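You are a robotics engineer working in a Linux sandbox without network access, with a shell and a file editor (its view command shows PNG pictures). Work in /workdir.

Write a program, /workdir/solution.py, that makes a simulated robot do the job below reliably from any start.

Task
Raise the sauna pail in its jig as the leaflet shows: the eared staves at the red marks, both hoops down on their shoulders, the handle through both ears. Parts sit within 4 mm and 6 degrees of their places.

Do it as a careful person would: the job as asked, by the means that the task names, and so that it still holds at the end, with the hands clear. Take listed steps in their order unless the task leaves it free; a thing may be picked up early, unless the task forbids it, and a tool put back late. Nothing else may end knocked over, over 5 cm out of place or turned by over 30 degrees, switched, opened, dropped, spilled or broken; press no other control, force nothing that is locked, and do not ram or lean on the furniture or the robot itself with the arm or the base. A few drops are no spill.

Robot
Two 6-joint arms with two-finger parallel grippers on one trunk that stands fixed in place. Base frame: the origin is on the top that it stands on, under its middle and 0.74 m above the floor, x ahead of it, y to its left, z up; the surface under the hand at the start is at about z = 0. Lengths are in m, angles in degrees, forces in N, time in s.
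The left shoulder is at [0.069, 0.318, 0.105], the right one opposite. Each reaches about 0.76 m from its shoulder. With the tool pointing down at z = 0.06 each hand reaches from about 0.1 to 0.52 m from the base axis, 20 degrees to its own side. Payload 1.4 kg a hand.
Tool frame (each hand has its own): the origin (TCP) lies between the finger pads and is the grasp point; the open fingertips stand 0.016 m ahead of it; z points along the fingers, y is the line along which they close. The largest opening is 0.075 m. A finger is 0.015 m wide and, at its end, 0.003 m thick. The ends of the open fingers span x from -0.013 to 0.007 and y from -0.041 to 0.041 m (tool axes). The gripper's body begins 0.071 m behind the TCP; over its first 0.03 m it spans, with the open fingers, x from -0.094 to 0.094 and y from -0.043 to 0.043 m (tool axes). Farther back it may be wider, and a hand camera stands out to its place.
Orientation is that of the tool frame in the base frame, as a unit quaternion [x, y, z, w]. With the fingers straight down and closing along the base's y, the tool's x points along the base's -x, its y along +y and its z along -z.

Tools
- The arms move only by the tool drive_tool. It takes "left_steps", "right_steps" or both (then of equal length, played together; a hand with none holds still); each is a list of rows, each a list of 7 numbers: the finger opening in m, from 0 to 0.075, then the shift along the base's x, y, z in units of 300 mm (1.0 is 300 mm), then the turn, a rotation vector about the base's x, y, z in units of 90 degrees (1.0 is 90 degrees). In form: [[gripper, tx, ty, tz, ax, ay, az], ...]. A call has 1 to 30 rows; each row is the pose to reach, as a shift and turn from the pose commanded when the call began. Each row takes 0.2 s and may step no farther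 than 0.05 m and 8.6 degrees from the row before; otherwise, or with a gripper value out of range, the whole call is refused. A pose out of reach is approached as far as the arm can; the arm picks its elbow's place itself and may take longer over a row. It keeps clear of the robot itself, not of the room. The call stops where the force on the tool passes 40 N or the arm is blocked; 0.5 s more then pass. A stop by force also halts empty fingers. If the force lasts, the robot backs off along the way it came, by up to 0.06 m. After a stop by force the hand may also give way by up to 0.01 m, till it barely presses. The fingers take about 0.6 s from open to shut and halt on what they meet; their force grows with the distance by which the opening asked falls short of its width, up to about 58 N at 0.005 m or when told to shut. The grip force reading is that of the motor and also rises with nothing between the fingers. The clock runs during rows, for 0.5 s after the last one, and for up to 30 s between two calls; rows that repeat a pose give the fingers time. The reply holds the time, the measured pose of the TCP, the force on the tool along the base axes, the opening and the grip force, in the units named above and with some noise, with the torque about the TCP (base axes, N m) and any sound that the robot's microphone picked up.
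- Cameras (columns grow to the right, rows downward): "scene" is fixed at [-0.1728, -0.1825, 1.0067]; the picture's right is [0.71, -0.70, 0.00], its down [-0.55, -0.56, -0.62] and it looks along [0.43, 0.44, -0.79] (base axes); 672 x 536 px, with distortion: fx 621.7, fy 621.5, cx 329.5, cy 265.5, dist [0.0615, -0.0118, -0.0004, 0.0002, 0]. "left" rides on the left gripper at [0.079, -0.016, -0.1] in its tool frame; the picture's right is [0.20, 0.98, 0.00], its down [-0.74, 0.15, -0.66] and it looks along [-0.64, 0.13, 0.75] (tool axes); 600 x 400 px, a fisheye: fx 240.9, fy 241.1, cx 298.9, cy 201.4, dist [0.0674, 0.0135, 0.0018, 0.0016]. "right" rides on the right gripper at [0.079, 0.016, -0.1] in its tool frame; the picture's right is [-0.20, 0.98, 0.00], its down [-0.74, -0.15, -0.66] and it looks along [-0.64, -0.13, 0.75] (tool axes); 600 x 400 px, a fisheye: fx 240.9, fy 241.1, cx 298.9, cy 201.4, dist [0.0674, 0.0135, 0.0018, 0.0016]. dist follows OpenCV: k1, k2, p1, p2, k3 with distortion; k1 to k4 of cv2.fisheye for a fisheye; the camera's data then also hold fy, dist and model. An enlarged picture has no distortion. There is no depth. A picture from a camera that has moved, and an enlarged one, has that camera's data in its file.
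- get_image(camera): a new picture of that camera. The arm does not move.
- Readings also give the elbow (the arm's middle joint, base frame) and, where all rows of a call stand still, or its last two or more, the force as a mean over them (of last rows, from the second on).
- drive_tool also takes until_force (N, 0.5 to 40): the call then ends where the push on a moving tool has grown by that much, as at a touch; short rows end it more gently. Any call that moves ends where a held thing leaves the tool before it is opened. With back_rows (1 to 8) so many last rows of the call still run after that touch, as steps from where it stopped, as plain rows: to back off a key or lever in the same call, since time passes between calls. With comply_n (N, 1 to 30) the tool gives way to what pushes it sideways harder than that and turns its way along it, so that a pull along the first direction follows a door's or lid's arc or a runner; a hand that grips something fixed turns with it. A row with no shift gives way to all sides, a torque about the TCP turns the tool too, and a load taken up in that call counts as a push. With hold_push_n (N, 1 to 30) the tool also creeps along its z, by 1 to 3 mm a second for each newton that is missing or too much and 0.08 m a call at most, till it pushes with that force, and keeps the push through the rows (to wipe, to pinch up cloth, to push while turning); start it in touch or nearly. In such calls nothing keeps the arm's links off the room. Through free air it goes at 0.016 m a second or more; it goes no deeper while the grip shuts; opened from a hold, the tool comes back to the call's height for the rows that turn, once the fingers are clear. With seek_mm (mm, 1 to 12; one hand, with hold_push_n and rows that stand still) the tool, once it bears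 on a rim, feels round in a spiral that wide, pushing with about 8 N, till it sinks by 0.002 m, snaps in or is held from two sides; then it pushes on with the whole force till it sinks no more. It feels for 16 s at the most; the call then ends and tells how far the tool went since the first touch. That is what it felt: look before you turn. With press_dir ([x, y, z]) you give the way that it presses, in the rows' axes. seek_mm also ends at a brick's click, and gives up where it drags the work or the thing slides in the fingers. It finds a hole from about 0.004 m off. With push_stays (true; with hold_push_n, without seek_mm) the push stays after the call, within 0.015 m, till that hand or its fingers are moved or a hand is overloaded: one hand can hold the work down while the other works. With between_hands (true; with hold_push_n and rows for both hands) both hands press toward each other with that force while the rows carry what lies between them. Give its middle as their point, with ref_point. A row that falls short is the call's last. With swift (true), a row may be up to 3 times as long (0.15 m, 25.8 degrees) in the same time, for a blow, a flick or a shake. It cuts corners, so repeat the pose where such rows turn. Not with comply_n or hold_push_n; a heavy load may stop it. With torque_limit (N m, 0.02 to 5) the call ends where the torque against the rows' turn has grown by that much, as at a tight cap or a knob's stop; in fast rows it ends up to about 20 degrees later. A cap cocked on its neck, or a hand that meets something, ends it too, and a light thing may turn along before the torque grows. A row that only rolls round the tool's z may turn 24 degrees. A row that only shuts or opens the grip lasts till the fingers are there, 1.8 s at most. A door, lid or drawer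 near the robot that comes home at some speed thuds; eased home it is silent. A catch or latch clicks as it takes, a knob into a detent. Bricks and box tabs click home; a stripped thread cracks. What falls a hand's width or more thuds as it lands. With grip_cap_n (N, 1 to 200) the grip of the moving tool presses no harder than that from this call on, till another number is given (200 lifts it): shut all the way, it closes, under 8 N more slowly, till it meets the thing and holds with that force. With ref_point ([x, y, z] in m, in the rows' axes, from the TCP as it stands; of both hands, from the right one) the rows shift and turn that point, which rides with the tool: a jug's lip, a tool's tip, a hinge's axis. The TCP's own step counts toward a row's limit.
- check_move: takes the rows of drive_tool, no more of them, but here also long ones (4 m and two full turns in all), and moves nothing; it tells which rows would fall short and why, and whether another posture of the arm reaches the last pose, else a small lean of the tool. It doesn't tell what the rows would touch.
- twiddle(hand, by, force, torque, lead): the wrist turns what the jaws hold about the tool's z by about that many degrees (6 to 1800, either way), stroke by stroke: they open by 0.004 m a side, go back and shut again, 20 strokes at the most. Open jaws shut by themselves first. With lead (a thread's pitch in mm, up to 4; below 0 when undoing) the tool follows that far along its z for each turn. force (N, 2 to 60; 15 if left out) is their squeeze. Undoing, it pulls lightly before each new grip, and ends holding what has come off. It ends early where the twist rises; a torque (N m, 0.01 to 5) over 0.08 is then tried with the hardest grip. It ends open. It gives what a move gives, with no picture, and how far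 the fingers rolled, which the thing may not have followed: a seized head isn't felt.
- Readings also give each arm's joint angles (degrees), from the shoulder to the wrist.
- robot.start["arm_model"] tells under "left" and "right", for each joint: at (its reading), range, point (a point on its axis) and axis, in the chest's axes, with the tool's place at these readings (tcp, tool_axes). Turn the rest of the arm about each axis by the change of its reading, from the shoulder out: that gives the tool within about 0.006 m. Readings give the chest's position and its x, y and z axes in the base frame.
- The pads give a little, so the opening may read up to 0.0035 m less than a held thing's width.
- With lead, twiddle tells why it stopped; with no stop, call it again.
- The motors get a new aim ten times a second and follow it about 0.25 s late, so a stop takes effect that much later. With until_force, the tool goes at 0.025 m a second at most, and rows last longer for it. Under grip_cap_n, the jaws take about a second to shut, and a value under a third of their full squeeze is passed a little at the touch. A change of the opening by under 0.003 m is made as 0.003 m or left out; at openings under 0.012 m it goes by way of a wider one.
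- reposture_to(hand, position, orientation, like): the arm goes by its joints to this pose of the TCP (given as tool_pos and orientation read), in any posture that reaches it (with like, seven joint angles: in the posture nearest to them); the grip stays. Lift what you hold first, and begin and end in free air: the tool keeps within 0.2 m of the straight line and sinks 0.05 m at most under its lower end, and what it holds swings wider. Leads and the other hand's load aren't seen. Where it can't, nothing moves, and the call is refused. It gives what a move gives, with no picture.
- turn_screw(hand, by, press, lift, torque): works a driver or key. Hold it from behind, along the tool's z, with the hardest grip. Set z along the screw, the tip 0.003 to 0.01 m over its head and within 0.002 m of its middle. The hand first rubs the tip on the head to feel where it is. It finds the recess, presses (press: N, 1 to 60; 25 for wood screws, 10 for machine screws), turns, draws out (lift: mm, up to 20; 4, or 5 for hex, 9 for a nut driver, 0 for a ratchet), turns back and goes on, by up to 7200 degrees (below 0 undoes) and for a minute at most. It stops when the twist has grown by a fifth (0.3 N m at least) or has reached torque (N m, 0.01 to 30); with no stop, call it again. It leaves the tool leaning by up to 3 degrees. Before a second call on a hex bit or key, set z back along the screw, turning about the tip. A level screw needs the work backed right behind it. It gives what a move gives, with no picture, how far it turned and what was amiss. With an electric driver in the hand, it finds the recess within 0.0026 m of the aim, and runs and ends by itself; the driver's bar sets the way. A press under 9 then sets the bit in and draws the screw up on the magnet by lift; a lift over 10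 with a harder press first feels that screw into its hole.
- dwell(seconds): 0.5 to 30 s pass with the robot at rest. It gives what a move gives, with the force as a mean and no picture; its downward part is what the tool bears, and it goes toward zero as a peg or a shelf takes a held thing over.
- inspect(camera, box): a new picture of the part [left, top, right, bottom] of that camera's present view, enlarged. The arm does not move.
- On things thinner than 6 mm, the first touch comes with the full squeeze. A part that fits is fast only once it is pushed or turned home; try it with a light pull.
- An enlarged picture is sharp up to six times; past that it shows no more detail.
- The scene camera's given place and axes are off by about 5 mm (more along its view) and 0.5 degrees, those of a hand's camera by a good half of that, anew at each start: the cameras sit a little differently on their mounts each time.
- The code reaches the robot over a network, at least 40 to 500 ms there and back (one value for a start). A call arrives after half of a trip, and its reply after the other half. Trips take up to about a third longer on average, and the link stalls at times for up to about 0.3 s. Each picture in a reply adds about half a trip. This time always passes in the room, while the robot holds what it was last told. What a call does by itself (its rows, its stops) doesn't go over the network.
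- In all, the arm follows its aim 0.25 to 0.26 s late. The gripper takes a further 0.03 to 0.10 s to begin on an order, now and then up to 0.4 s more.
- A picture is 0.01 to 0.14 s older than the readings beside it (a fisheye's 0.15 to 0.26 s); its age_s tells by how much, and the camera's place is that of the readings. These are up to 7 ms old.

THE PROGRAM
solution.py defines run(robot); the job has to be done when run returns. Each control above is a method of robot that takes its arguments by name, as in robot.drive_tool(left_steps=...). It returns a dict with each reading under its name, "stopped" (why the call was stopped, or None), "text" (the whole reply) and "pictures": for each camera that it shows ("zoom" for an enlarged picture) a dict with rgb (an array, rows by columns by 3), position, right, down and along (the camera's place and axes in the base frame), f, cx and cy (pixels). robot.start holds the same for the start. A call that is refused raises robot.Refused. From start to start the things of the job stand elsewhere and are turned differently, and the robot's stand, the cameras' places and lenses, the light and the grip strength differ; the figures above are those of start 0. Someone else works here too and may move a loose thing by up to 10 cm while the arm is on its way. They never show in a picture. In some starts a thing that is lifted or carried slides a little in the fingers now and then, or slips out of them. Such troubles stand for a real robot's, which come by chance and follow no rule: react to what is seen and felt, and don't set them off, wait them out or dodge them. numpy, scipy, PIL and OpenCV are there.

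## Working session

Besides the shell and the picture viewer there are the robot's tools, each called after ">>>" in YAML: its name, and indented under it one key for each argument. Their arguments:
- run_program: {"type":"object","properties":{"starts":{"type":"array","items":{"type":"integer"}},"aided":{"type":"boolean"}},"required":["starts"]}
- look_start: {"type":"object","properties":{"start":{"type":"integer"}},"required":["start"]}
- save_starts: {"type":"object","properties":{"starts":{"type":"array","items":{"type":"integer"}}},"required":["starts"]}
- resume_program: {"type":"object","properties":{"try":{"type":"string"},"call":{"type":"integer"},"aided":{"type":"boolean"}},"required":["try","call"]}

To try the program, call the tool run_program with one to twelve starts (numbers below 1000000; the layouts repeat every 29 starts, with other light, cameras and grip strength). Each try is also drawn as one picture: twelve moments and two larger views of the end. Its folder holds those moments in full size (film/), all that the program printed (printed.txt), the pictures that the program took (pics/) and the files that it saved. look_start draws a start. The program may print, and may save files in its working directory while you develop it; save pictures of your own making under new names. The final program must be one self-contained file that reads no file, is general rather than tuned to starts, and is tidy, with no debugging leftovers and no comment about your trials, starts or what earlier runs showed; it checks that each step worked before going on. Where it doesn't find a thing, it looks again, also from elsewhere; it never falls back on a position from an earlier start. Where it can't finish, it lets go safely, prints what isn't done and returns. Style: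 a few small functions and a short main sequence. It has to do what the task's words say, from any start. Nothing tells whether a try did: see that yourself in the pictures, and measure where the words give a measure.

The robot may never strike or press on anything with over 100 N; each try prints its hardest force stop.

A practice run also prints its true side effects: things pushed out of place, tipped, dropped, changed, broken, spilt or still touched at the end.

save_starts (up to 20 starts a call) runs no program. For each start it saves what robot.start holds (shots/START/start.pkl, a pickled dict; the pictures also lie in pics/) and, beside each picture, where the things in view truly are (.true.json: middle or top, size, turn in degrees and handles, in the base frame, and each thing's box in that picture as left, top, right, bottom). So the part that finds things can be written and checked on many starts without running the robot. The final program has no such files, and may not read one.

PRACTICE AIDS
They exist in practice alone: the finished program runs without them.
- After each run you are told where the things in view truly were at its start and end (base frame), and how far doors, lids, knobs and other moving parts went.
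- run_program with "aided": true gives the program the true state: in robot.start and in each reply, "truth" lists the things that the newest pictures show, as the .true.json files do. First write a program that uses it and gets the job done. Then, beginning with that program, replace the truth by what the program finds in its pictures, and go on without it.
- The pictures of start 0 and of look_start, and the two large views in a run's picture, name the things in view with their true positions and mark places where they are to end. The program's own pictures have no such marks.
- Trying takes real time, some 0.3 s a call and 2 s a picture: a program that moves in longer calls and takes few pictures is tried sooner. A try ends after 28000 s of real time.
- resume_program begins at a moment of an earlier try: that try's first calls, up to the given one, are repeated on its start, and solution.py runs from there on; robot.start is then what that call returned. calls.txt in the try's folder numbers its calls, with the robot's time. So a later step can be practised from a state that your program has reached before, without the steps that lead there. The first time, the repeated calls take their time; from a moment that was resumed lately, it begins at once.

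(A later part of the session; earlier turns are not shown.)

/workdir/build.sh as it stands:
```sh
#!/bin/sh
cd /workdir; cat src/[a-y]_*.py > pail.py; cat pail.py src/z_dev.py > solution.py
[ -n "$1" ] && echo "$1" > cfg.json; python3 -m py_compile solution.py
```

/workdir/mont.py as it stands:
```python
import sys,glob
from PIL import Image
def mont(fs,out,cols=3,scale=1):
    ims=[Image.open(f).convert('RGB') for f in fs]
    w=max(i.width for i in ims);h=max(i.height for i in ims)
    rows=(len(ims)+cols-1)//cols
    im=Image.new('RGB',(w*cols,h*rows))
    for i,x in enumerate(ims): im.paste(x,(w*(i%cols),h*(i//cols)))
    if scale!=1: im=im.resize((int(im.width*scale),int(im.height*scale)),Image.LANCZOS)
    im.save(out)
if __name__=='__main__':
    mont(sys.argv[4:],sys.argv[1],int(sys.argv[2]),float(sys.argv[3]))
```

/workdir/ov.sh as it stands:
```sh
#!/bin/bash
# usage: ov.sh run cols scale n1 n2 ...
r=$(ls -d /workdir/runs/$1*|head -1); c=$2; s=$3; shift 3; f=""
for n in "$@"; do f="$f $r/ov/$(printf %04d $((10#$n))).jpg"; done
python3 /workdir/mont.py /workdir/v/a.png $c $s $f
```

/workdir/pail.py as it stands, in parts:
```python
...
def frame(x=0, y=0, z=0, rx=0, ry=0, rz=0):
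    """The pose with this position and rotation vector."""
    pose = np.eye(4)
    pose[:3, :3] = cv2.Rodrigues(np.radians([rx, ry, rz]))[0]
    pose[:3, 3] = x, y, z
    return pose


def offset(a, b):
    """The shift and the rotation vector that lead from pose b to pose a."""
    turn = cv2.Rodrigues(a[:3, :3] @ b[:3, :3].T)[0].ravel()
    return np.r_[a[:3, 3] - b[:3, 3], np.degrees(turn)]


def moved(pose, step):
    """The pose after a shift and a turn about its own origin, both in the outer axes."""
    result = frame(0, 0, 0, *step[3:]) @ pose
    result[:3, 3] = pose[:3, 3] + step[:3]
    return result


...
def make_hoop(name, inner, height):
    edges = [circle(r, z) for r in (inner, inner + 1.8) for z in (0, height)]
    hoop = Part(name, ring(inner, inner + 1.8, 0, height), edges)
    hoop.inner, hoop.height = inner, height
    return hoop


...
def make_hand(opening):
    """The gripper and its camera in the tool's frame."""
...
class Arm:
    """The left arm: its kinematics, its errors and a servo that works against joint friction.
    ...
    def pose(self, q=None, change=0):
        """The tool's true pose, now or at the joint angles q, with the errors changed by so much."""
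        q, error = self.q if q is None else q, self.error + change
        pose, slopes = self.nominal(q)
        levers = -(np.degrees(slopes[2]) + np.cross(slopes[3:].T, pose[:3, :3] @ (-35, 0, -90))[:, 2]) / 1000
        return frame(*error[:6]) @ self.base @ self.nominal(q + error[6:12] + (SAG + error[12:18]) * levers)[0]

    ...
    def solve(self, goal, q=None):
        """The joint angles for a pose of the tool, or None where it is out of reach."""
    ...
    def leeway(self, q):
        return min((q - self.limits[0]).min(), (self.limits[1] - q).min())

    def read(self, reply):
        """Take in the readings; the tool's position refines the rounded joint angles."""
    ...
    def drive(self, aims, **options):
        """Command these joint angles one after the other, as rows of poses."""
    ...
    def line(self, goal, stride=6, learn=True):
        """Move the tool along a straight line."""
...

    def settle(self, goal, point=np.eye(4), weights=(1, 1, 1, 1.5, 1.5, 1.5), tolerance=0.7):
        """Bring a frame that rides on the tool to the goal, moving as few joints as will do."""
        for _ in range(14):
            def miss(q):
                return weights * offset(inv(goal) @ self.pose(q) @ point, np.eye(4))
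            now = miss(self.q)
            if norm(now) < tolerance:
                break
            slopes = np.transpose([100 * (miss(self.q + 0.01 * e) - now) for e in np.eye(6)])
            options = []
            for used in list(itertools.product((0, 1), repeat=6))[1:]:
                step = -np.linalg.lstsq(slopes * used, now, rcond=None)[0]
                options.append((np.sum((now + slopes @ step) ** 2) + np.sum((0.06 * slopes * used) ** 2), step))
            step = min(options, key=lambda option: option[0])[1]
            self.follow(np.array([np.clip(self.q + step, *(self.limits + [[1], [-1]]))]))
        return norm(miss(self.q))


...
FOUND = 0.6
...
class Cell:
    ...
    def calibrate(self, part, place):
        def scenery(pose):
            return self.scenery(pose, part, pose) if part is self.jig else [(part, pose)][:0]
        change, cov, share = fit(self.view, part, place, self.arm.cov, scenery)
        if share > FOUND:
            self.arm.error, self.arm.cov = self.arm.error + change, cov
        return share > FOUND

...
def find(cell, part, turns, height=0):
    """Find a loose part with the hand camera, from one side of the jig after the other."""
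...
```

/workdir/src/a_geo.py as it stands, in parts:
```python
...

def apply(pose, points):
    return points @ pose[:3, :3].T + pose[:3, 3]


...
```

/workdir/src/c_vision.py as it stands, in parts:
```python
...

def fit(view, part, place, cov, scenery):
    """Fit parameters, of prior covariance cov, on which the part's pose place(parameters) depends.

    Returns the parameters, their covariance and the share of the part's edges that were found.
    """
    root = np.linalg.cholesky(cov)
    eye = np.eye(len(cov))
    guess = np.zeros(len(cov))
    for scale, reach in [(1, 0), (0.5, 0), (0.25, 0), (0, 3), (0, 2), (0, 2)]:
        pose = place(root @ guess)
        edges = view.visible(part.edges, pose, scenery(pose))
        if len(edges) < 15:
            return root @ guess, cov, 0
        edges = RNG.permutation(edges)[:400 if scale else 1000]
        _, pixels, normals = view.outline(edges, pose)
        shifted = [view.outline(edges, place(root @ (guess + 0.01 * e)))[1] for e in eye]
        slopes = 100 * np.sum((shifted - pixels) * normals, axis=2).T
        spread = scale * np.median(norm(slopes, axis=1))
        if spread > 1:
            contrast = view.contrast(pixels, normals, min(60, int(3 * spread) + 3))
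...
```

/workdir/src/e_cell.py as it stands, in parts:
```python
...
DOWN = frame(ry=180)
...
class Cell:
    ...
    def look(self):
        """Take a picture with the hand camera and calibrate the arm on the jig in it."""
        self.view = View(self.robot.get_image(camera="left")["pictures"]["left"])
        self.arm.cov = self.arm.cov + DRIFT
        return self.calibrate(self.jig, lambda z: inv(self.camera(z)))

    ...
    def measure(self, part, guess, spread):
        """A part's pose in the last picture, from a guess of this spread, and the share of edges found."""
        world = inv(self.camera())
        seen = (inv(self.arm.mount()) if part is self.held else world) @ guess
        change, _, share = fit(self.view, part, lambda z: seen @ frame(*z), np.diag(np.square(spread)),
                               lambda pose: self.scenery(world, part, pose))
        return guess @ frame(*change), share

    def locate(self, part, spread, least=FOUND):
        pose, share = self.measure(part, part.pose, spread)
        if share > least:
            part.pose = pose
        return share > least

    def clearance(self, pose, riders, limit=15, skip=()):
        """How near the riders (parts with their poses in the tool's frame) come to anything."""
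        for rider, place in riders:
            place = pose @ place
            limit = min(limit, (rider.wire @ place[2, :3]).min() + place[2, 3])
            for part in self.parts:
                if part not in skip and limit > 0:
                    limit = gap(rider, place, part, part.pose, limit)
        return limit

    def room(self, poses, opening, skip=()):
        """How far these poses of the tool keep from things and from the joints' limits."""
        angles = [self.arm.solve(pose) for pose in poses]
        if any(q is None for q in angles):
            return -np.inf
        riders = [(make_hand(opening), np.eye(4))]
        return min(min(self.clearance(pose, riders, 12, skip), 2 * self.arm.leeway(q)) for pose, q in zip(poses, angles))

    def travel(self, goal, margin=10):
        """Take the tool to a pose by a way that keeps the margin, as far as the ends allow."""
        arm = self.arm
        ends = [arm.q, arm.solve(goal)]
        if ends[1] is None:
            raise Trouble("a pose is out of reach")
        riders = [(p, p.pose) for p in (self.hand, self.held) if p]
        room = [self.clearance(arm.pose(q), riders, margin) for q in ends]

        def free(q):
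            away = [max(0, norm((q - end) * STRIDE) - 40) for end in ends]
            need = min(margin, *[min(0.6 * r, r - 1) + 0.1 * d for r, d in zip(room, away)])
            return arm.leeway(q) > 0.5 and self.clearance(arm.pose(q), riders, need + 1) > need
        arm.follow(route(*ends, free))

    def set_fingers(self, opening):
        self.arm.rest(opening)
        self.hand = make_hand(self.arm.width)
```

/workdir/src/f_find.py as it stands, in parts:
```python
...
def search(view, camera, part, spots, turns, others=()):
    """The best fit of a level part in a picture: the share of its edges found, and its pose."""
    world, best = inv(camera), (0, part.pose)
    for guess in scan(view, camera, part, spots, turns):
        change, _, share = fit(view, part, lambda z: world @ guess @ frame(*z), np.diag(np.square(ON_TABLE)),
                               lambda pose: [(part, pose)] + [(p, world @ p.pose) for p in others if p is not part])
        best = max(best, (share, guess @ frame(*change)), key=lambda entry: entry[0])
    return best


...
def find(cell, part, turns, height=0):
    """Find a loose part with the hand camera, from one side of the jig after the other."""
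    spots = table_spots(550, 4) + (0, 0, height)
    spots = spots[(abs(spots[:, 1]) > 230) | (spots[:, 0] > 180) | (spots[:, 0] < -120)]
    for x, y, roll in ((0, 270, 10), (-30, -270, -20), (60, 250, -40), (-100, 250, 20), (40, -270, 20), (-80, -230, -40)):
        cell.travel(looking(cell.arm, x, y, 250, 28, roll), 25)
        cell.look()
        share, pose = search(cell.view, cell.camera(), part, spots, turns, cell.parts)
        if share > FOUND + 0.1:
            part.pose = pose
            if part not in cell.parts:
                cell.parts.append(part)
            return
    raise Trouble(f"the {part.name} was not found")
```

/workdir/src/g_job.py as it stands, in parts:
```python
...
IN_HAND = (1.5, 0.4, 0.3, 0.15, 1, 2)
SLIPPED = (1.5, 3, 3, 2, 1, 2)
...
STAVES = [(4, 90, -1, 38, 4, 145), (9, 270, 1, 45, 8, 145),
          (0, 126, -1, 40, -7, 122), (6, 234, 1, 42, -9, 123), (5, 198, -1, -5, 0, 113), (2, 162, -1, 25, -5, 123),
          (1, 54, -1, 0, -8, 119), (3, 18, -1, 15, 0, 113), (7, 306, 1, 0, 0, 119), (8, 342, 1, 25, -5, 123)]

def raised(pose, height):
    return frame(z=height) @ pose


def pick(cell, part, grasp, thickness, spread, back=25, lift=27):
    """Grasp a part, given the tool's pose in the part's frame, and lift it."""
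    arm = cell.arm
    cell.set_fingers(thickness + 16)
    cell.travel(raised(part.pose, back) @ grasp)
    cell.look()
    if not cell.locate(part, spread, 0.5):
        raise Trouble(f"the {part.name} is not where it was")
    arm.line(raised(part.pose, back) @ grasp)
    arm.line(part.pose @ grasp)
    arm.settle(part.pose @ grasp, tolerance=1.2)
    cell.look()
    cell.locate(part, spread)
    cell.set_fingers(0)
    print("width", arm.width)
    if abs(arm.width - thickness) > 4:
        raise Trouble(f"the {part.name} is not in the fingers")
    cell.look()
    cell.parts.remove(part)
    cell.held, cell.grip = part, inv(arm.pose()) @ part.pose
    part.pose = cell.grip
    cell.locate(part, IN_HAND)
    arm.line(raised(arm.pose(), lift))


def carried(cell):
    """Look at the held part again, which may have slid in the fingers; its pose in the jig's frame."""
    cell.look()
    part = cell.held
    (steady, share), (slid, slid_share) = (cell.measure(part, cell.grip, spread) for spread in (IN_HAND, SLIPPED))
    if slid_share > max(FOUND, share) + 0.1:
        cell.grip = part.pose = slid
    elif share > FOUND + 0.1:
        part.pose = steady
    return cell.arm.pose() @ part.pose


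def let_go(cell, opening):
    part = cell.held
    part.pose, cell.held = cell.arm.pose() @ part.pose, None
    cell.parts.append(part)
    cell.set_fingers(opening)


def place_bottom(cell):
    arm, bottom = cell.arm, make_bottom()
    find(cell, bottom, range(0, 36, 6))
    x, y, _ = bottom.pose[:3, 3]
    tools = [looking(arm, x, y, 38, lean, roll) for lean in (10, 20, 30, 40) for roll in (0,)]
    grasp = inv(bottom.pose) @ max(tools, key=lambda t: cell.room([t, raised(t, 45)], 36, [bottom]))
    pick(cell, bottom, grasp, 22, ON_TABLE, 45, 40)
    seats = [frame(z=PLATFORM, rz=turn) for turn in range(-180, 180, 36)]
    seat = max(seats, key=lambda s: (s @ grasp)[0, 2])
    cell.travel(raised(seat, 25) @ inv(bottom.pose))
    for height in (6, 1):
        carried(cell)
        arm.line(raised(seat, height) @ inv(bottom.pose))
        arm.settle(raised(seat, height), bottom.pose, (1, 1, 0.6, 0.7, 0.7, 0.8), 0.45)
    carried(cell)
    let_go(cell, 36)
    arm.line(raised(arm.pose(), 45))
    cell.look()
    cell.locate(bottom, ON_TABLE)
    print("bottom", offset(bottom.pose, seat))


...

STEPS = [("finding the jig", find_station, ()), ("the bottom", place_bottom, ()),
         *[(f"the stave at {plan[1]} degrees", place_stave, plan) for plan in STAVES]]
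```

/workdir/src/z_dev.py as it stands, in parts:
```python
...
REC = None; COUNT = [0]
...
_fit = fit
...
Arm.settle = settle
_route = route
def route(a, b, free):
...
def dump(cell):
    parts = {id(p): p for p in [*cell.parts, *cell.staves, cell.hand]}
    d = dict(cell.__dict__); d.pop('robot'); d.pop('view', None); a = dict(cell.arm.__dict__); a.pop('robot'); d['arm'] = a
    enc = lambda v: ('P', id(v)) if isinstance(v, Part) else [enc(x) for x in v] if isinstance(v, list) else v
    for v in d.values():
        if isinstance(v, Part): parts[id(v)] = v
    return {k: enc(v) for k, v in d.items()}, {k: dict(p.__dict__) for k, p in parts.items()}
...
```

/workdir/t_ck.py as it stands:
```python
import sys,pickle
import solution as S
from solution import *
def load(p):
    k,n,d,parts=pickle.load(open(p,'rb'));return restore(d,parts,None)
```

```bash
cd /workdir; python3 - <<'EOF'
s=open('src/g_job.py').read()
a=s.index('STEPS = [')
s=s[:a]+'''def place_hoop(cell, name, inner, height, shoulder, release):
    arm, hoop = cell.arm, make_hoop(name, inner, height)
    find(cell, hoop, [0])
    pinch = frame(inner + 0.9, 0, height + 8, rz=-90) @ DOWN @ frame(ry=-38)
    poses = [frame(*hoop.pose[:3, 3], rz=turn) for turn in range(0, 360, 15)]
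    hoop.pose = max(poses, key=lambda p: cell.room([p @ pinch, raised(p, 30) @ pinch], 18, [hoop], 20))
    pick(cell, hoop, pinch, 2, (5, 5, 1, 0.3, 0.3, 0.01), 20, 30)
    print("held", offset(carried(cell), frame(rz=0)), offset(inv(pinch) @ inv(hoop.pose), np.eye(4)))
    seat = frame(rz=145)
    cell.travel(raised(seat, 216) @ inv(hoop.pose), 12)
    for z in (206, 196, 170, 142, 128, *release):
        print("at", offset(carried(cell), seat), arm.force)
        arm.line(raised(seat, z) @ inv(hoop.pose), 3, False)
        if z > 200 or 135 < z < 150 or z == 108:
            arm.settle(raised(seat, z), hoop.pose, (1, 1, 0.4, 1, 1, 0.1), 0.5)
    print("at", offset(carried(cell), seat), arm.force)
    let_go(cell, 6)
    cell.look()
    arm.line(raised(arm.pose(), 30))
    cell.look()
    hoop.pose = raised(seat, shoulder)
    cell.locate(hoop, (1, 1, 3, 2, 2, 0.01))
    print("free", offset(hoop.pose, seat))


STEPS = [("finding the jig", find_station, ()), ("the bottom", place_bottom, ()),
         *[(f"the stave at {plan[1]} degrees", place_stave, plan) for plan in STAVES],
         ("the broad hoop", place_hoop, ("broad hoop", 78.9, 22, 44, (108, 102, 98))),
         ("the narrow hoop", place_hoop, ("narrow hoop", 75.75, 14, 104, ()))]
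'''
s=s.replace("cell.set_fingers(0)\n","cell.set_fingers(0)\n")
s=s.replace('''    (steady, share), (slid, slid_share) = (cell.measure(part, cell.grip, spread) for spread in (IN_HAND, SLIPPED))''','''    spreads = (IN_HAND, SLIPPED) if "hoop" not in part.name else ((1, 1, 2, 1.5, 1.5, 0.01), (3, 5, 5, 4, 4, 0.01))
    (steady, share), (slid, slid_share) = (cell.measure(part, cell.grip, spread) for spread in spreads)''')
s=s.replace("(108, 102, 98)","(128, 108, 102, 98)").replace("104, ())","104, (131,))").replace("142, 128, *release","142, *release")
open('src/g_job.py','w').write(s)
s=open('src/e_cell.py').read()
s=s.replace("def room(self, poses, opening, skip=()):","def room(self, poses, opening, skip=(), limit=12):").replace("self.clearance(pose, riders, 12, skip)","self.clearance(pose, riders, limit, skip)")
s=s.replace("            limit = min(limit, (rider.wire @ place[2, :3]).min() + place[2, 3])\n","            limit = min(limit, (rider.wire @ place[2, :3]).min() + place[2, 3])\n")
open('src/e_cell.py','w').write(s)
EOF
cat > t2.py <<'EOF'
from t_ck import *
c=load('runs/018_start10/ck12.pkl');a=c.arm
for nm,Ri,h,P in (('b',78.9,22,(-35,322)),('n',75.75,14,(-69,-350))):
  for tilt in (30,38):
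    pinch = frame(Ri + 0.9, 0, h + 8, rz=-90) @ DOWN @ frame(ry=-tilt)
    print(nm,tilt,[(t,round(c.room([frame(*P,0,rz=t)@pinch,frame(*P,30,rz=t)@pinch],18,(),20),1)) for t in range(0,360,15)])
EOF
./build.sh '{"keep":1,"resume":"/workdir/runs/018_start10/ck12.pkl","stop":13}'; python3 t2.py | sed 's/np.float64//g'; tail -3 runs/018_start10/calls.txt | cut -c1-200; wc -l runs/018_start10/calls.txt
```

```text
b 30 [(0, -inf), (15, -inf), (30, -inf), (45, -inf), (60, -inf), (75, (8.9)), (90, (13.6)), (105, (13.6)), (120, (13.6)), (135, (13.6)), (150, (13.6)), (165, (13.6)), (180, (13.6)), (195, (13.6)), (210, (13.6)), (225, (13.6)), (240, (13.6)), (255, (5.6)), (270, -inf), (285, -inf), (300, -inf), (315, -inf), (330, -inf), (345, -inf)]
b 38 [(0, -inf), (15, -inf), (30, -inf), (45, -inf), (60, -inf), (75, (13.6)), (90, (14.3)), (105, (14.3)), (120, (14.3)), (135, (14.3)), (150, (14.3)), (165, (11.2)), (180, (0.6)), (195, (0.6)), (210, (0.6)), (225, (0.6)), (240, (0.6)), (255, -inf), (270, -inf), (285, -inf), (300, -inf), (315, -inf), (330, -inf), (345, -inf)]
n 30 [(0, (5.6)), (15, (5.6)), (30, (5.6)), (45, (5.6)), (60, (5.6)), (75, (5.6)), (90, (5.6)), (105, (5.6)), (120, (5.6)), (135, -inf), (150, -inf), (165, -inf), (180, -inf), (195, -inf), (210, -inf), (225, -inf), (240, -inf), (255, -inf), (270, -inf), (285, (5.6)), (300, (5.6)), (315, (5.6)), (330, (5.6)), (345, (5.6))]
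n 38 [(0, (3.4)), (15, (-5.9)), (30, (-7.4)), (45, (1.2)), (60, (6.3)), (75, (6.3)), (90, (6.3)), (105, (6.3)), (120, (6.3)), (135, -inf), (150, -inf), (165, -inf), (180, -inf), (195, -inf), (210, -inf), (225, -inf), (240, -inf), (255, -inf), (270, -inf), (285, -inf), (300, (6.3)), (315, (6.3)), (330, (6.3)), (345, (6.3))]
365 580.0 s drive_tool
366 581.6 s drive_tool
367 581.8 s get_image
367 runs/018_start10/calls.txt
```

```bash
cd /workdir; python3 - <<'EOF'
s=open('src/e_cell.py').read()
a=s.index('    def room'); b=s.index('    def travel')
s=s[:a]+'''    def room(self, pose, opening, skip=()):
        """How well a pose of the tool, and the way up from it, keep from things and from the joints' limits."""
        total = 0
        for height in (0, 15, 35):
            q = self.arm.solve(raised(pose, height))
            if q is None:
                return -np.inf
            room = self.clearance(raised(pose, height), [(make_hand(opening), np.eye(4))], 30, skip)
            total -= 1 / max(0.01, min(room, 1.5 * self.arm.leeway(q)))
        return total

'''+s[b:]
open('src/e_cell.py','w').write(s)
s=open('src/g_job.py').read()
s=s.replace('''def raised(pose, height):
    return frame(z=height) @ pose


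''','')
s=s.replace("cell.room([t, raised(t, 45)], 36, [bottom])","cell.room(t, 36, [bottom])").replace("cell.room([p @ pinch, raised(p, 30) @ pinch], 18, [hoop], 20)","cell.room(p @ pinch, 18, [hoop])")
open('src/g_job.py','w').write(s)
s=open('src/a_geo.py').read()
s=s.replace('''def apply(''','''def raised(pose, height):
    return frame(z=height) @ pose


def apply(''')
open('src/a_geo.py','w').write(s)
EOF
./build.sh
```

```text
(no output)
```

>>> resume_program:
  try: "018_start10"
  call: 367

```text
start 10: the program ran to its end; ended at 675 s after 60 calls; force stops 0; side effects: none; picture: runs/019_start10/film.png
truly, at the start (base frame, m): pail bottom middle [0.575, 0.64, 0.025], turned -85.0 degrees; plain stave middle [0.226, 0.52, 0.069], turned -90.0 degrees; plain stave middle [0.278, 0.52, 0.069], turned -90.0 degrees; plain stave middle [0.33, 0.52, 0.069], turned -90.0 degrees; plain stave middle [0.382, 0.52, 0.069], turned -90.0 degrees; eared stave middle [0.434, 0.519, 0.1], turned -90.0 degrees; plain stave middle [0.226, 0.18, 0.069], turned -90.0 degrees; plain stave middle [0.278, 0.18, 0.069], turned -90.0 degrees; plain stave middle [0.33, 0.18, 0.069], turned -90.0 degrees; plain stave middle [0.382, 0.18, 0.069], turned -90.0 degrees; eared stave middle [0.434, 0.18, 0.1], turned -90.0 degrees; broad hoop middle [0.265, 0.672, 0.011], turned -87.0 degrees; narrow hoop middle [0.231, 0.0, 0.007], turned -75.0 degrees; pail handle middle [0.44, 0.025, 0.027], turned -90.0 degrees; new leather middle [0.3, -0.365, 0.008], turned -90.0 degrees; new leather middle [0.25, -0.44, 0.008], turned -90.0 degrees
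truly, at the end (base frame, m): pail bottom middle [0.3, 0.349, 0.047], turned -126.0 degrees; plain stave middle [0.258, 0.41, 0.075], turned -143.0 degrees; plain stave middle [0.343, 0.409, 0.075], turned 144.0 degrees; plain stave middle [0.23, 0.373, 0.075], turned -108.0 degrees; plain stave middle [0.37, 0.372, 0.075], turned 108.0 degrees; eared stave middle [0.301, 0.423, 0.106], turned 180.0 degrees; plain stave middle [0.23, 0.327, 0.075], turned -72.0 degrees; plain stave middle [0.257, 0.29, 0.075], turned -36.0 degrees; plain stave middle [0.342, 0.29, 0.075], turned 36.0 degrees; plain stave middle [0.37, 0.327, 0.075], turned 72.0 degrees; eared stave middle [0.299, 0.276, 0.106], turned 0.0 degrees; broad hoop middle [0.299, 0.35, 0.055], turned -28.0 degrees; narrow hoop middle [0.231, 0.0, 0.007], turned -75.0 degrees; pail handle middle [0.44, 0.025, 0.027], turned -90.0 degrees; new leather middle [0.3, -0.365, 0.008], turned -90.0 degrees; new leather middle [0.25, -0.44, 0.008], turned -90.0 degrees
 hoop 0.90 n307 [-0.13 -6.53 -0.66  0.05 -0.43  0.  ]
at [ -8.86  -0.6  210.05  -0.01   2.04  -0.28] [0.5 1.4 0.5]
   settle 0.39 in 9
   [396] jig 0.95 n204 [ 0.16 -0.4   0.05 -0.1  -0.08 -0.12]
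   [396] broad hoop 0.93 n307 [-0.08 -6.17 -0.53  0.1  -0.46 -0.  ]
   [396] broad hoop 0.92 n307 [-0.11 -6.57 -0.68  0.03 -0.43  0.  ]
at [  0.18  -0.79 206.13  -0.36  -0.04  -0.2 ] [ 1.3 -0.3  0.4]
   [398] jig 0.94 n202 [-0.18  0.19 -0.05  0.06  0.04  0.07]
   [398] broad hoop 0.92 n298 [-0.02 -5.99 -0.44  0.12 -0.51 -0.  ]
   [398] broad hoop 0.91 n299 [-0.05 -6.46 -0.61  0.04 -0.47  0.  ]
at [ -1.1    0.15 190.97  -0.22   0.89   0.49] [ 0.9  1.9 -0.8]
   [400] jig 0.90 n205 [-0.07 -0.12  0.07 -0.01 -0.02 -0.08]
   [400] broad hoop 0.94 n266 [-0.04 -6.01 -0.43  0.11 -0.52 -0.  ]
   [400] broad hoop 0.93 n267 [-0.05 -6.45 -0.59  0.03 -0.49  0.  ]
at [ -2.46  -0.32 163.41  -0.04   1.39  -0.5 ] [ 0.8 -1.7  0.4]
   settle 0.45 in 5
   [407] jig 0.90 n202 [-0.28 -0.03 -0.13 -0.    0.08 -0.03]
   [407] broad hoop 0.87 n264 [-0.02 -5.9  -0.37  0.11 -0.53 -0.  ]
   [407] broad hoop 0.86 n265 [-0.05 -6.5  -0.59  0.   -0.5   0.  ]
at [ -0.18  -0.53 141.35  -0.05   0.04   0.01] [ 0.8  0.6 -1.3]
   [409] jig 0.90 n209 [ 0.04  0.01  0.25  0.02 -0.07 -0.01]
   [409] broad hoop 0.90 n214 [-0.03 -5.94 -0.43  0.14 -0.54 -0.  ]
   [409] broad hoop 0.92 n215 [ 0.   -6.49 -0.61  0.01 -0.55  0.  ]
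at [ -2.74  -1.25 122.41  -0.06   1.08  -0.48] [ 1.9 -0.3  0.1]
   settle 0.41 in 8
   [419] jig 0.90 n214 [ 0.08 -0.05  0.04 -0.02 -0.03  0.03]
   [419] broad hoop 0.71 n122 [-0.76 -2.84  2.83 -0.44  0.76 -0.  ]
   [419] broad hoop 0.65 n154 [ 2.63 -4.42  3.67 -1.6  -0.44  0.  ]
at [ -1.16  -3.32 111.12  -0.14  -1.35   0.12] [ 1.3  0.2 -1.2]
   [421] jig 0.91 n215 [-0.04 -0.09  0.09 -0.02 -0.01 -0.08]
   [421] broad hoop 0.89 n106 [-0.92 -4.52  4.42 -0.46  2.36 -0.  ]
   [421] broad hoop 0.89 n105 [-0.8  -5.46  2.65  0.15  1.78  0.  ]
at [  1.19   0.53 104.28  -1.2   -1.73  -0.02] [ 0.5 -1.9  1.2]
   [423] jig 0.88 n214 [-0.17  0.29 -0.    0.1   0.04  0.09]
   [423] broad hoop 0.83 n105 [-0.37 -4.85  3.23 -0.73  1.06 -0.  ]
   [423] broad hoop 0.88 n108 [-0.22 -6.74 -0.69  0.73 -0.11  0.  ]
at [-3.57 -1.83 93.34  0.6   1.14 -0.25] [ 0.9  1.1 -0.3]
   [425] jig 0.92 n212 [-0.08 -0.   -0.15 -0.02  0.04  0.05]
   [427] jig 0.91 n193 [ 0.18  0.    0.17  0.01 -0.08 -0.02]
   [427] broad hoop 0.55 n42 [ 0.68  0.23 -0.31  1.57 -1.31 -0.  ]
free [ 0.  0. 44.  0.  0.  0.]
== end: call 427, 198s
```

```bash
cd /workdir; head -32 runs/019_start10/printed.txt; ./ov.sh 019 3 0.53 396 400 407 409 419 421 423 425 427
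```

```text
== 12 the broad hoop: call 367, 0s
   route 35 rows 0.2s
   [370] jig 0.00 n0 [0. 0. 0. 0. 0. 0.]
   [370] broad hoop 0.73 n263 [-0.59 -0.41 -0.   -0.   -0.01 -0.  ]
   [370] broad hoop 0.19 n377 [-13.49  -3.19  -0.99   0.01  -0.17  -0.01]
   [370] broad hoop 0.15 n374 [-2.33 -0.78  0.12  0.06 -0.15 -0.01]
   route 25 rows 0.1s
   [373] jig 0.83 n238 [ 0.18 -0.01  0.8   0.05 -0.13  0.01]
   [373] broad hoop 0.90 n280 [ 0.01  0.67  0.22 -0.11  0.02 -0.  ]
   settle 0.66 in 2
   [378] jig 0.76 n222 [-0.05  0.03 -0.15 -0.01 -0.    0.  ]
   [378] broad hoop 0.89 n293 [ 0.26 -0.12  0.07  0.03 -0.12 -0.  ]
width 1.6
   [380] jig 0.76 n222 [-0.11  0.09 -0.22  0.01  0.02  0.  ]
   [380] broad hoop 0.61 n289 [-0.89 -0.76  1.02 -0.1  -0.84 -0.13]
   [382] jig 0.75 n158 [ 0.03 -0.32 -0.26 -0.1   0.04 -0.04]
   [382] broad hoop 0.91 n307 [-0.08 -6.25  0.    0.02 -0.17 -0.  ]
   [382] broad hoop 0.91 n308 [-0.11 -6.57 -0.11 -0.03 -0.14  0.  ]
held [-29.35 321.52  26.72  -0.03   0.27  89.97] [ 5.53  0.55 -2.65  0.02 -0.01 -0.28]
   route 58 rows 1.2s
   [385] jig 0.97 n207 [-0.16  0.05  0.05  0.03  0.01  0.03]
   [385] broad hoop 0.89 n307 [-0.1  -6.08 -0.49  0.13 -0.45 -0.  ]
   [385] broad hoop 0.90 n307 [-0.13 -6.53 -0.66  0.05 -0.43  0.  ]
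at [ -8.86  -0.6  210.05  -0.01   2.04  -0.28] [0.5 1.4 0.5]
   settle 0.39 in 9
   [396] jig 0.95 n204 [ 0.16 -0.4   0.05 -0.1  -0.08 -0.12]
   [396] broad hoop 0.93 n307 [-0.08 -6.17 -0.53  0.1  -0.46 -0.  ]
   [396] broad hoop 0.92 n307 [-0.11 -6.57 -0.68  0.03 -0.43  0.  ]
at [  0.18  -0.79 206.13  -0.36  -0.04  -0.2 ] [ 1.3 -0.3  0.4]
   [398] jig 0.94 n202 [-0.18  0.19 -0.05  0.06  0.04  0.07]
   [398] broad hoop 0.92 n298 [-0.02 -5.99 -0.44  0.12 -0.51 -0.  ]
   [398] broad hoop 0.91 n299 [-0.05 -6.46 -0.61  0.04 -0.47  0.  ]
```

View /workdir/v/a.png

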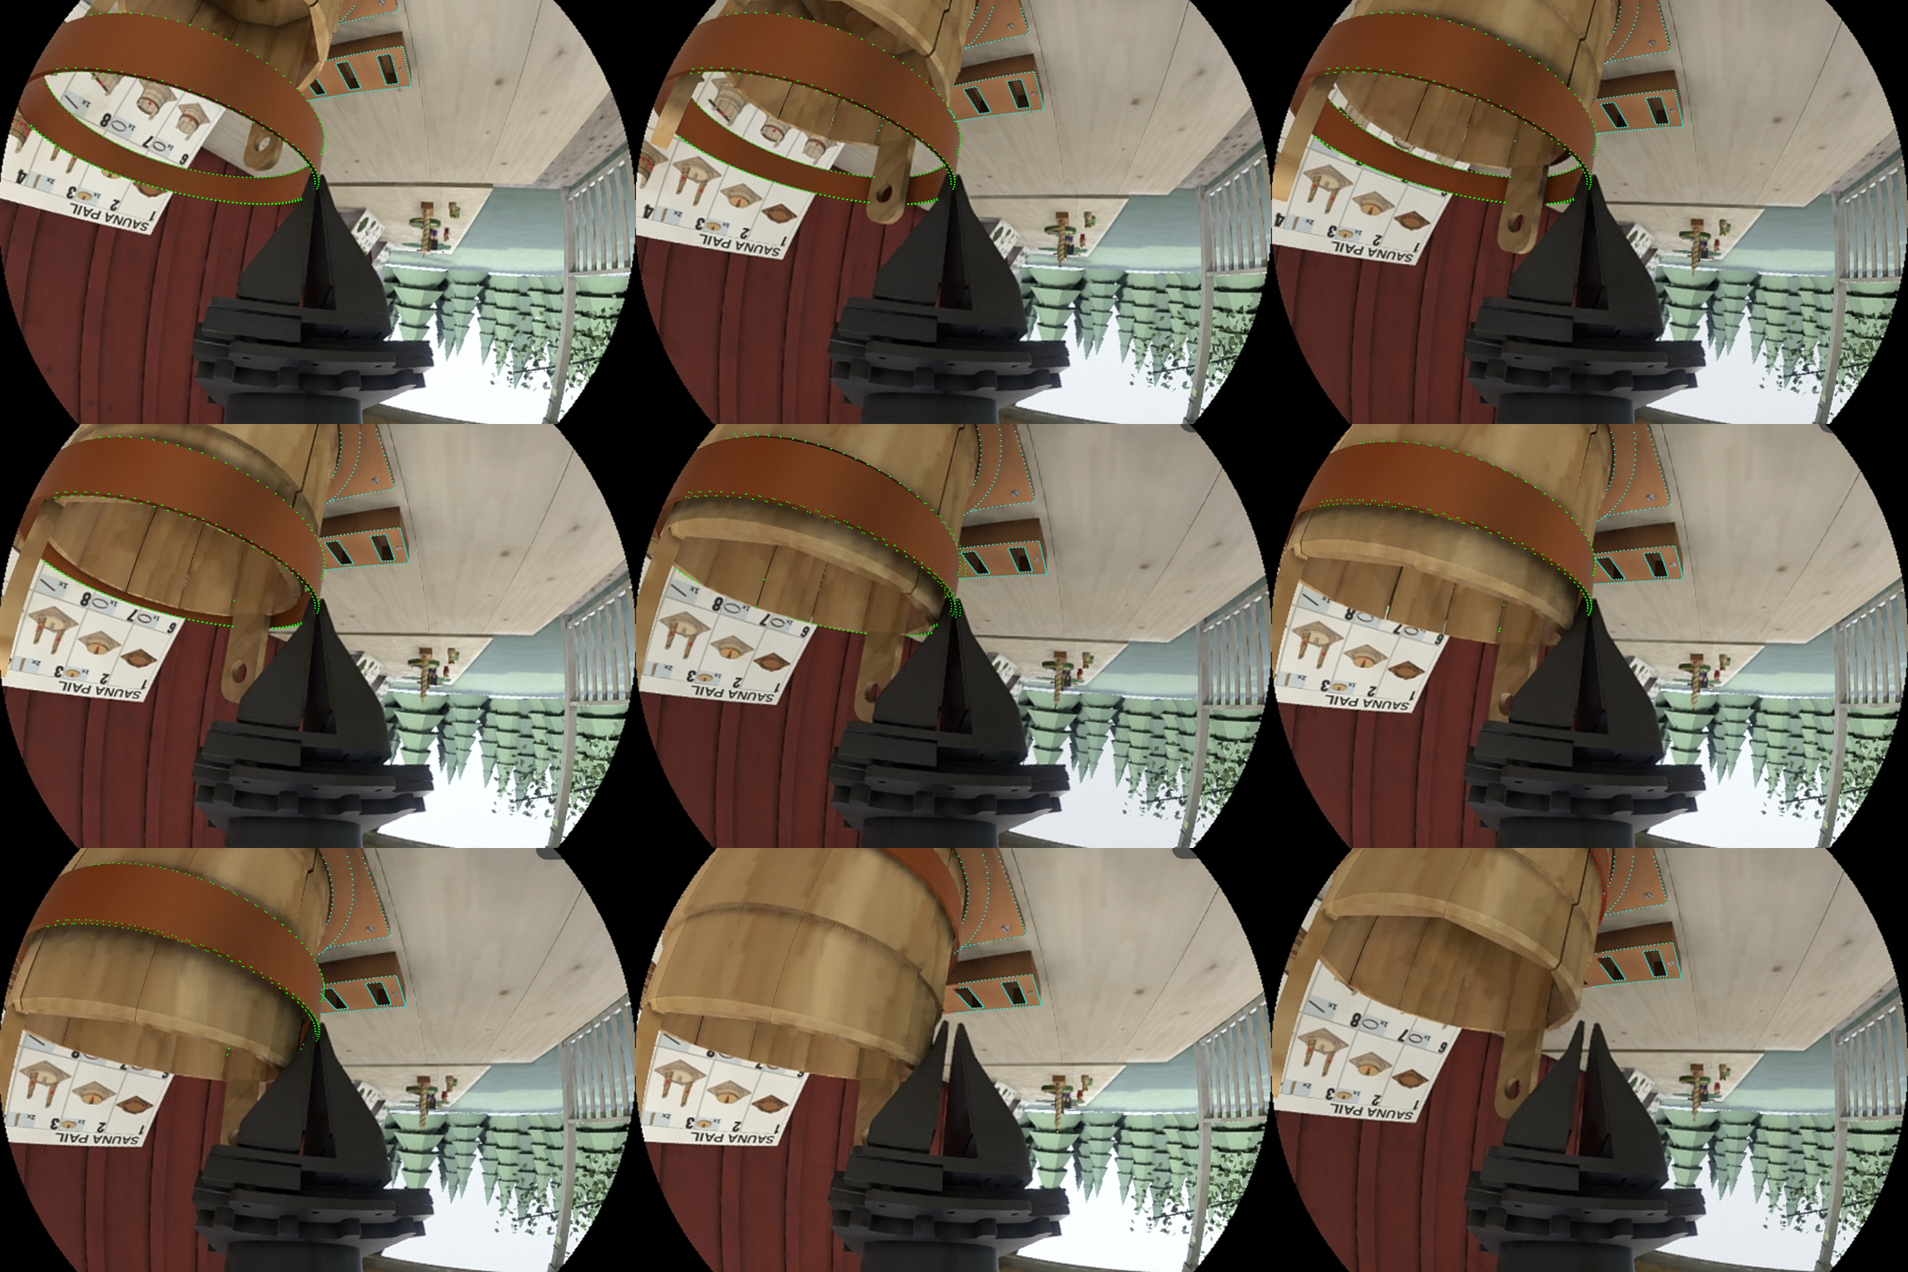

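```bash
cd /workdir; python3 - <<'EOF'
s=open('src/z_dev.py').read()
s=s.replace("_route = route","""SERVO = []
_follow = Arm.follow
def follow(s, path, *a, **k):
    q0, m0, lead = s.q.copy(), s.motor.copy(), s.lead.copy(); drive = s.drive; got = []
    s.drive = lambda aims, **o: (got.append(np.array(aims)), drive(aims, **o))
    try: _follow(s, path, *a, **k)
    finally: del s.drive
    SERVO.append(dict(n=REC.n, q0=q0, m0=m0, lead=lead, path=path, aims=got[0], q=s.q.copy(), m=s.motor.copy(), force=s.force, held=REC.cell.held and REC.cell.held.name))
    pickle.dump(SERVO, open('servo.pkl', 'wb'))
Arm.follow = follow
_route = route""")
open('src/z_dev.py','w').write(s)
s=open('src/d_arm.py').read()
s=s.replace('''    def settle(''','''    def glide(self, goal, point=np.eye(4), stride=3):
        """Take a frame that rides on the tool to the goal in short steps, each from where it has got to."""
        start = self.pose() @ point
        step = offset(goal, start)
        count = int(norm(step[:3]) / stride) + 1
        for i in range(count):
            self.line(moved(start, step * (i + 1) / count) @ inv(point), np.inf)
            print("      glide", offset(self.pose() @ point, moved(start, step * (i + 1) / count)), self.force)

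    def settle(''')
open('src/d_arm.py','w').write(s)
s=open('src/g_job.py').read()
s=s.replace("pinch = frame(inner + 0.9, 0, height + 8, rz=-90)","pinch = frame(inner + 0.9, 6, height + 8, rz=-90)")
a=s.index("    cell.travel(raised(seat, 216)"); b=s.index("    let_go(cell, 6)")
s=s[:a]+'''    cell.travel(raised(seat, 222) @ inv(hoop.pose), 12)
    for z in (208, 180, 143):
        print("at", offset(carried(cell), seat), arm.force)
        arm.glide(raised(seat, z), hoop.pose)
        if z != 180:
            arm.settle(raised(seat, z), hoop.pose, (1, 1, 0.4, 1, 1, 0.1), 0.5)
    print("at", offset(carried(cell), seat), arm.force)
    arm.glide(raised(seat, release), hoop.pose)
    print("at", offset(carried(cell), seat), arm.force)
'''+s[b:]
s=s.replace("(128, 108, 102, 98)","96").replace("104, (131,))","104, 130.5)")
open('src/g_job.py','w').write(s)
EOF
python3 - <<'EOF'
import sys; sys.path.insert(0,'/workdir')
from pail import *
Ri,h=75.75,14
pinch = frame(Ri + 0.9, 6, h + 8, rz=-90) @ DOWN @ frame(ry=-38)
print(apply(pinch,np.array([[5,0,16],[-8,0,16],[0,0,0.]])))
EOF
./build.sh '{"keep":1,"resume":"/workdir/runs/019_start10/ck13.pkl"}'
```

```text
[[ 76.65         0.08947016   6.31352057]
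 [ 76.65       -10.15466963  14.31711974]
 [ 76.65         6.          22.        ]]
```

>>> resume_program:
  try: "019_start10"
  call: 427

```text
start 10: the program ran to its end; ended at 704 s after 7 calls; force stops 0; side effects: none; picture: runs/020_start10/film.png
truly, at the start (base frame, m): pail bottom middle [0.575, 0.64, 0.025], turned -85.0 degrees; plain stave middle [0.226, 0.52, 0.069], turned -90.0 degrees; plain stave middle [0.278, 0.52, 0.069], turned -90.0 degrees; plain stave middle [0.33, 0.52, 0.069], turned -90.0 degrees; plain stave middle [0.382, 0.52, 0.069], turned -90.0 degrees; eared stave middle [0.434, 0.519, 0.1], turned -90.0 degrees; plain stave middle [0.226, 0.18, 0.069], turned -90.0 degrees; plain stave middle [0.278, 0.18, 0.069], turned -90.0 degrees; plain stave middle [0.33, 0.18, 0.069], turned -90.0 degrees; plain stave middle [0.382, 0.18, 0.069], turned -90.0 degrees; eared stave middle [0.434, 0.18, 0.1], turned -90.0 degrees; broad hoop middle [0.265, 0.672, 0.011], turned -87.0 degrees; narrow hoop middle [0.231, 0.0, 0.007], turned -75.0 degrees; pail handle middle [0.44, 0.025, 0.027], turned -90.0 degrees; new leather middle [0.3, -0.365, 0.008], turned -90.0 degrees; new leather middle [0.25, -0.44, 0.008], turned -90.0 degrees
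truly, at the end (base frame, m): pail bottom middle [0.3, 0.349, 0.047], turned -126.0 degrees; plain stave middle [0.258, 0.41, 0.075], turned -143.0 degrees; plain stave middle [0.343, 0.409, 0.075], turned 144.0 degrees; plain stave middle [0.23, 0.373, 0.075], turned -108.0 degrees; plain stave middle [0.37, 0.372, 0.075], turned 108.0 degrees; eared stave middle [0.301, 0.423, 0.106], turned 180.0 degrees; plain stave middle [0.23, 0.327, 0.075], turned -72.0 degrees; plain stave middle [0.257, 0.29, 0.075], turned -36.0 degrees; plain stave middle [0.342, 0.29, 0.075], turned 36.0 degrees; plain stave middle [0.37, 0.327, 0.075], turned 72.0 degrees; eared stave middle [0.299, 0.276, 0.106], turned 0.0 degrees; broad hoop middle [0.299, 0.35, 0.055], turned -28.0 degrees; narrow hoop middle [0.231, 0.0, 0.007], turned -75.0 degrees; pail handle middle [0.44, 0.025, 0.027], turned -90.0 degrees; new leather middle [0.3, -0.365, 0.008], turned -90.0 degrees; new leather middle [0.25, -0.44, 0.008], turned -90.0 degrees
== 13 the narrow hoop: call 427, 0s
   route 49 rows 1.1s
   [430] jig 0.00 n0 [0. 0. 0. 0. 0. 0.]
   [430] narrow hoop 0.18 n340 [-9.06 -4.79 -0.45 -0.02  0.02 -0.  ]
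   [430] narrow hoop 0.33 n238 [ 3.17 -7.39  0.15  0.1  -0.02  0.  ]
   [430] narrow hoop 0.25 n367 [-5.03  2.81  0.12 -0.04 -0.02 -0.01]
   route 49 rows 0.1s
   [433] jig 1.00 n81 [-0.03  0.08  0.06 -0.01 -0.01  0.02]
   [433] narrow hoop 0.72 n228 [ 1.   -1.02 -0.83  0.05 -0.01  0.02]
   [433] narrow hoop 0.00 n0 [0. 0. 0. 0. 0. 0.]
   [433] narrow hoop 1.00 n16 [-1.18  6.66 -0.15  0.01 -0.01  0.  ]
call 434
Traceback (most recent call last):
  File "solution.py", line 935, in run
    step(cell, *args)
    ~~~~^^^^^^^^^^^^^
  File "solution.py", line 818, in place_hoop
    pick(cell, hoop, pinch, 2, (5, 5, 1, 0.3, 0.3, 0.01), 20, 30)
    ~~~~^^^^^^^^^^^^^^^^^^^^^^^^^^^^^^^^^^^^^^^^^^^^^^^^^^^^^^^^^
  File "solution.py", line 729, in pick
    cell.travel(raised(part.pose, back) @ grasp)
    ~~~~~~~~~~~^^^^^^^^^^^^^^^^^^^^^^^^^^^^^^^^^
  File "solution.py", line 644, in travel
    raise Trouble("a pose is out of reach")
<run_path>.Trouble: a pose is out of reach
```

```bash
cd /workdir; python3 - <<'EOF'
s=open('src/c_vision.py').read()
s=s.replace("def fit(view, part, place, cov, scenery):","def fit(view, part, place, cov, scenery, fewest=15):").replace("if len(edges) < 15:","if len(edges) < fewest:")
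open('src/c_vision.py','w').write(s)
s=open('src/z_dev.py').read()
s=s.replace("def fit(view, part, place, cov, scenery):\n    r = _fit(view, part, place, cov, scenery)","def fit(view, part, place, cov, scenery, *a):\n    r = _fit(view, part, place, cov, scenery, *a)")
open('src/z_dev.py','w').write(s)
s=open('src/f_find.py').read()
s=s.replace("""                               lambda pose: [(part, pose)] + [(p, world @ p.pose) for p in others if p is not part])""","""                               lambda pose: [(part, pose)] + [(p, world @ p.pose) for p in others if p is not part],
                               len(part.edges) / 4)""")
s=s.replace("if share > FOUND + 0.1:","if share > FOUND:")
open('src/f_find.py','w').write(s)
EOF
./build.sh
```

```text
(no output)
```

>>> resume_program:
  try: "019_start10"
  call: 427

```text
start 10: the program ran to its end; ended at 782 s after 68 calls; force stops 0; side effects: none; picture: runs/021_start10/film.png
truly, at the start (base frame, m): pail bottom middle [0.575, 0.64, 0.025], turned -85.0 degrees; plain stave middle [0.226, 0.52, 0.069], turned -90.0 degrees; plain stave middle [0.278, 0.52, 0.069], turned -90.0 degrees; plain stave middle [0.33, 0.52, 0.069], turned -90.0 degrees; plain stave middle [0.382, 0.52, 0.069], turned -90.0 degrees; eared stave middle [0.434, 0.519, 0.1], turned -90.0 degrees; plain stave middle [0.226, 0.18, 0.069], turned -90.0 degrees; plain stave middle [0.278, 0.18, 0.069], turned -90.0 degrees; plain stave middle [0.33, 0.18, 0.069], turned -90.0 degrees; plain stave middle [0.382, 0.18, 0.069], turned -90.0 degrees; eared stave middle [0.434, 0.18, 0.1], turned -90.0 degrees; broad hoop middle [0.265, 0.672, 0.011], turned -87.0 degrees; narrow hoop middle [0.231,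 0.0, 0.007], turned -75.0 degrees; pail handle middle [0.44, 0.025, 0.027], turned -90.0 degrees; new leather middle [0.3, -0.365, 0.008], turned -90.0 degrees; new leather middle [0.25, -0.44, 0.008], turned -90.0 degrees
truly, at the end (base frame, m): pail bottom middle [0.3, 0.349, 0.047], turned -126.0 degrees; plain stave middle [0.258, 0.41, 0.075], turned -143.0 degrees; plain stave middle [0.344, 0.409, 0.075], turned 144.0 degrees; plain stave middle [0.231, 0.373, 0.075], turned -108.0 degrees; plain stave middle [0.37, 0.372, 0.075], turned 108.0 degrees; eared stave middle [0.301, 0.423, 0.106], turned 180.0 degrees; plain stave middle [0.23, 0.326, 0.075], turned -71.0 degrees; plain stave middle [0.257, 0.29, 0.075], turned -36.0 degrees; plain stave middle [0.342, 0.29, 0.075], turned 36.0 degrees; plain stave middle [0.37, 0.327, 0.075], turned 72.0 degrees; eared stave middle [0.299, 0.276, 0.106], turned 0.0 degrees; broad hoop middle [0.299, 0.35, 0.055], turned -28.0 degrees; narrow hoop middle [0.3, 0.35, 0.111], turned 11.0 degrees; pail handle middle [0.44, 0.025, 0.027], turned -90.0 degrees; new leather middle [0.3, -0.365, 0.008], turned -90.0 degrees; new leather middle [0.25, -0.44, 0.008], turned -90.0 degrees
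[-0.79 -0.01 -0.65  0.26  0.14 -0.06] [ 0.9  1.1 -0.3]
      glide [-0.04  0.06 -0.92  0.05 -0.15  0.29] [0.9 0.5 1.1]
      glide [ 1.02 -0.62  1.2  -0.11 -0.34 -0.06] [ 1.  -1.4 -0.2]
      glide [-0.    0.57 -0.75  0.07  0.21  0.15] [ 1.4 -0.2  0.6]
   [470] jig 0.91 n197 [ 0.03  0.03 -0.04  0.    0.02  0.  ]
   [470] narrow hoop 0.91 n287 [-0.5  -1.58  1.51  0.01  1.15  0.  ]
   [470] narrow hoop 0.91 n287 [-0.53 -1.67  1.47 -0.01  1.16  0.  ]
at [ -0.11   0.57 179.23   0.09   0.28   0.15] [ 1.4 -0.2  0.6]
      glide [-0.15 -0.03  0.22  0.04 -0.22  0.01] [ 1.  -0.2  0.6]
      glide [-0.   -0.39 -1.42 -0.1   0.07 -0.08] [ 1.2 -1.4  0. ]
      glide [ 0.38 -0.19  0.39 -0.02 -0.09 -0.03] [1.2 0.2 1.1]
      glide [ 0.08  0.79  1.49  0.14 -0.19  0.  ] [ 0.8 -2.1  0.4]
      glide [ 0.13  0.57  0.53  0.04  0.12 -0.03] [1.8 0.3 1.2]
      glide [ 0.64  0.76 -0.86  0.04  0.24 -0.01] [-0.1  0.6  0.4]
      glide [ 0.4   0.62 -1.25  0.03  0.25 -0.02] [0.8 0.9 1.8]
      glide [ 0.04 -0.52  0.23  0.07  0.04 -0.22] [1.  1.5 1.2]
      glide [-0.38 -0.29  1.1   0.1  -0.36 -0.13] [ 1.6 -2.2  0.6]
      glide [-0.57  1.25  0.68  0.01  0.04  0.24] [ 0.3 -0.8  0.7]
      glide [-1.25  0.62  0.79 -0.05  0.23  0.19] [0.5 1.  0.5]
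      glide [-0.59 -1.22 -1.15 -0.08  0.12 -0.14] [1.  0.2 2.2]
      glide [-0.12 -0.87  0.89 -0.15 -0.31 -0.13] [ 0.3 -1.2 -0.5]
   settle 0.46 in 1
   [485] jig 0.86 n205 [-0.16 -0.02 -0.07  0.01  0.04 -0.02]
   [485] narrow hoop 0.92 n278 [-0.52 -1.44  1.6   0.03  1.13  0.  ]
   [485] narrow hoop 0.91 n279 [-0.54 -1.56  1.56  0.    1.14  0.  ]
at [ -0.42   0.22 142.97   0.06   0.07   0.07] [-1.3  0.3 -1.4]
      glide [-0.88 -0.39 -0.99 -0.03  0.35 -0.06] [0.5 0.4 0.6]
      glide [-0.12 -0.24 -0.86 -0.    0.2  -0.05] [1.8 0.5 0.8]
      glide [ 0.04 -0.16 -0.96  0.03  0.11 -0.03] [ 1.8 -0.6  0.9]
      glide [ 0.42 -0.67  0.62 -0.1  -0.2  -0.12] [ 0.6 -1.4 -0.2]
      glide [-0.34 -0.21  0.16 -0.02 -0.04  0.02] [0.7 0.2 0.7]
   [491] jig 0.89 n208 [-0.21 -0.13 -0.04 -0.01  0.03 -0.05]
   [491] narrow hoop 0.91 n223 [-0.55 -1.61  1.48  0.02  1.13  0.  ]
   [491] narrow hoop 0.92 n223 [-0.58 -1.69  1.45  0.    1.14  0.  ]
at [ -0.4   -0.34 130.42  -0.03  -0.02  -0.03] [0.7 0.2 0.7]
   [493] jig 0.90 n204 [ 0.05  0.06  0.31  0.05 -0.1  -0.  ]
   [495] jig 0.88 n193 [-0.11 -0.13 -0.07 -0.04  0.03 -0.02]
   [495] narrow hoop 0.88 n58 [ 0.14 -0.01 -0.39  0.42 -0.35 -0.  ]
free [ -0.11   0.09 103.61  -0.15   0.53  -0.  ]
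== end: call 495, 217s
```

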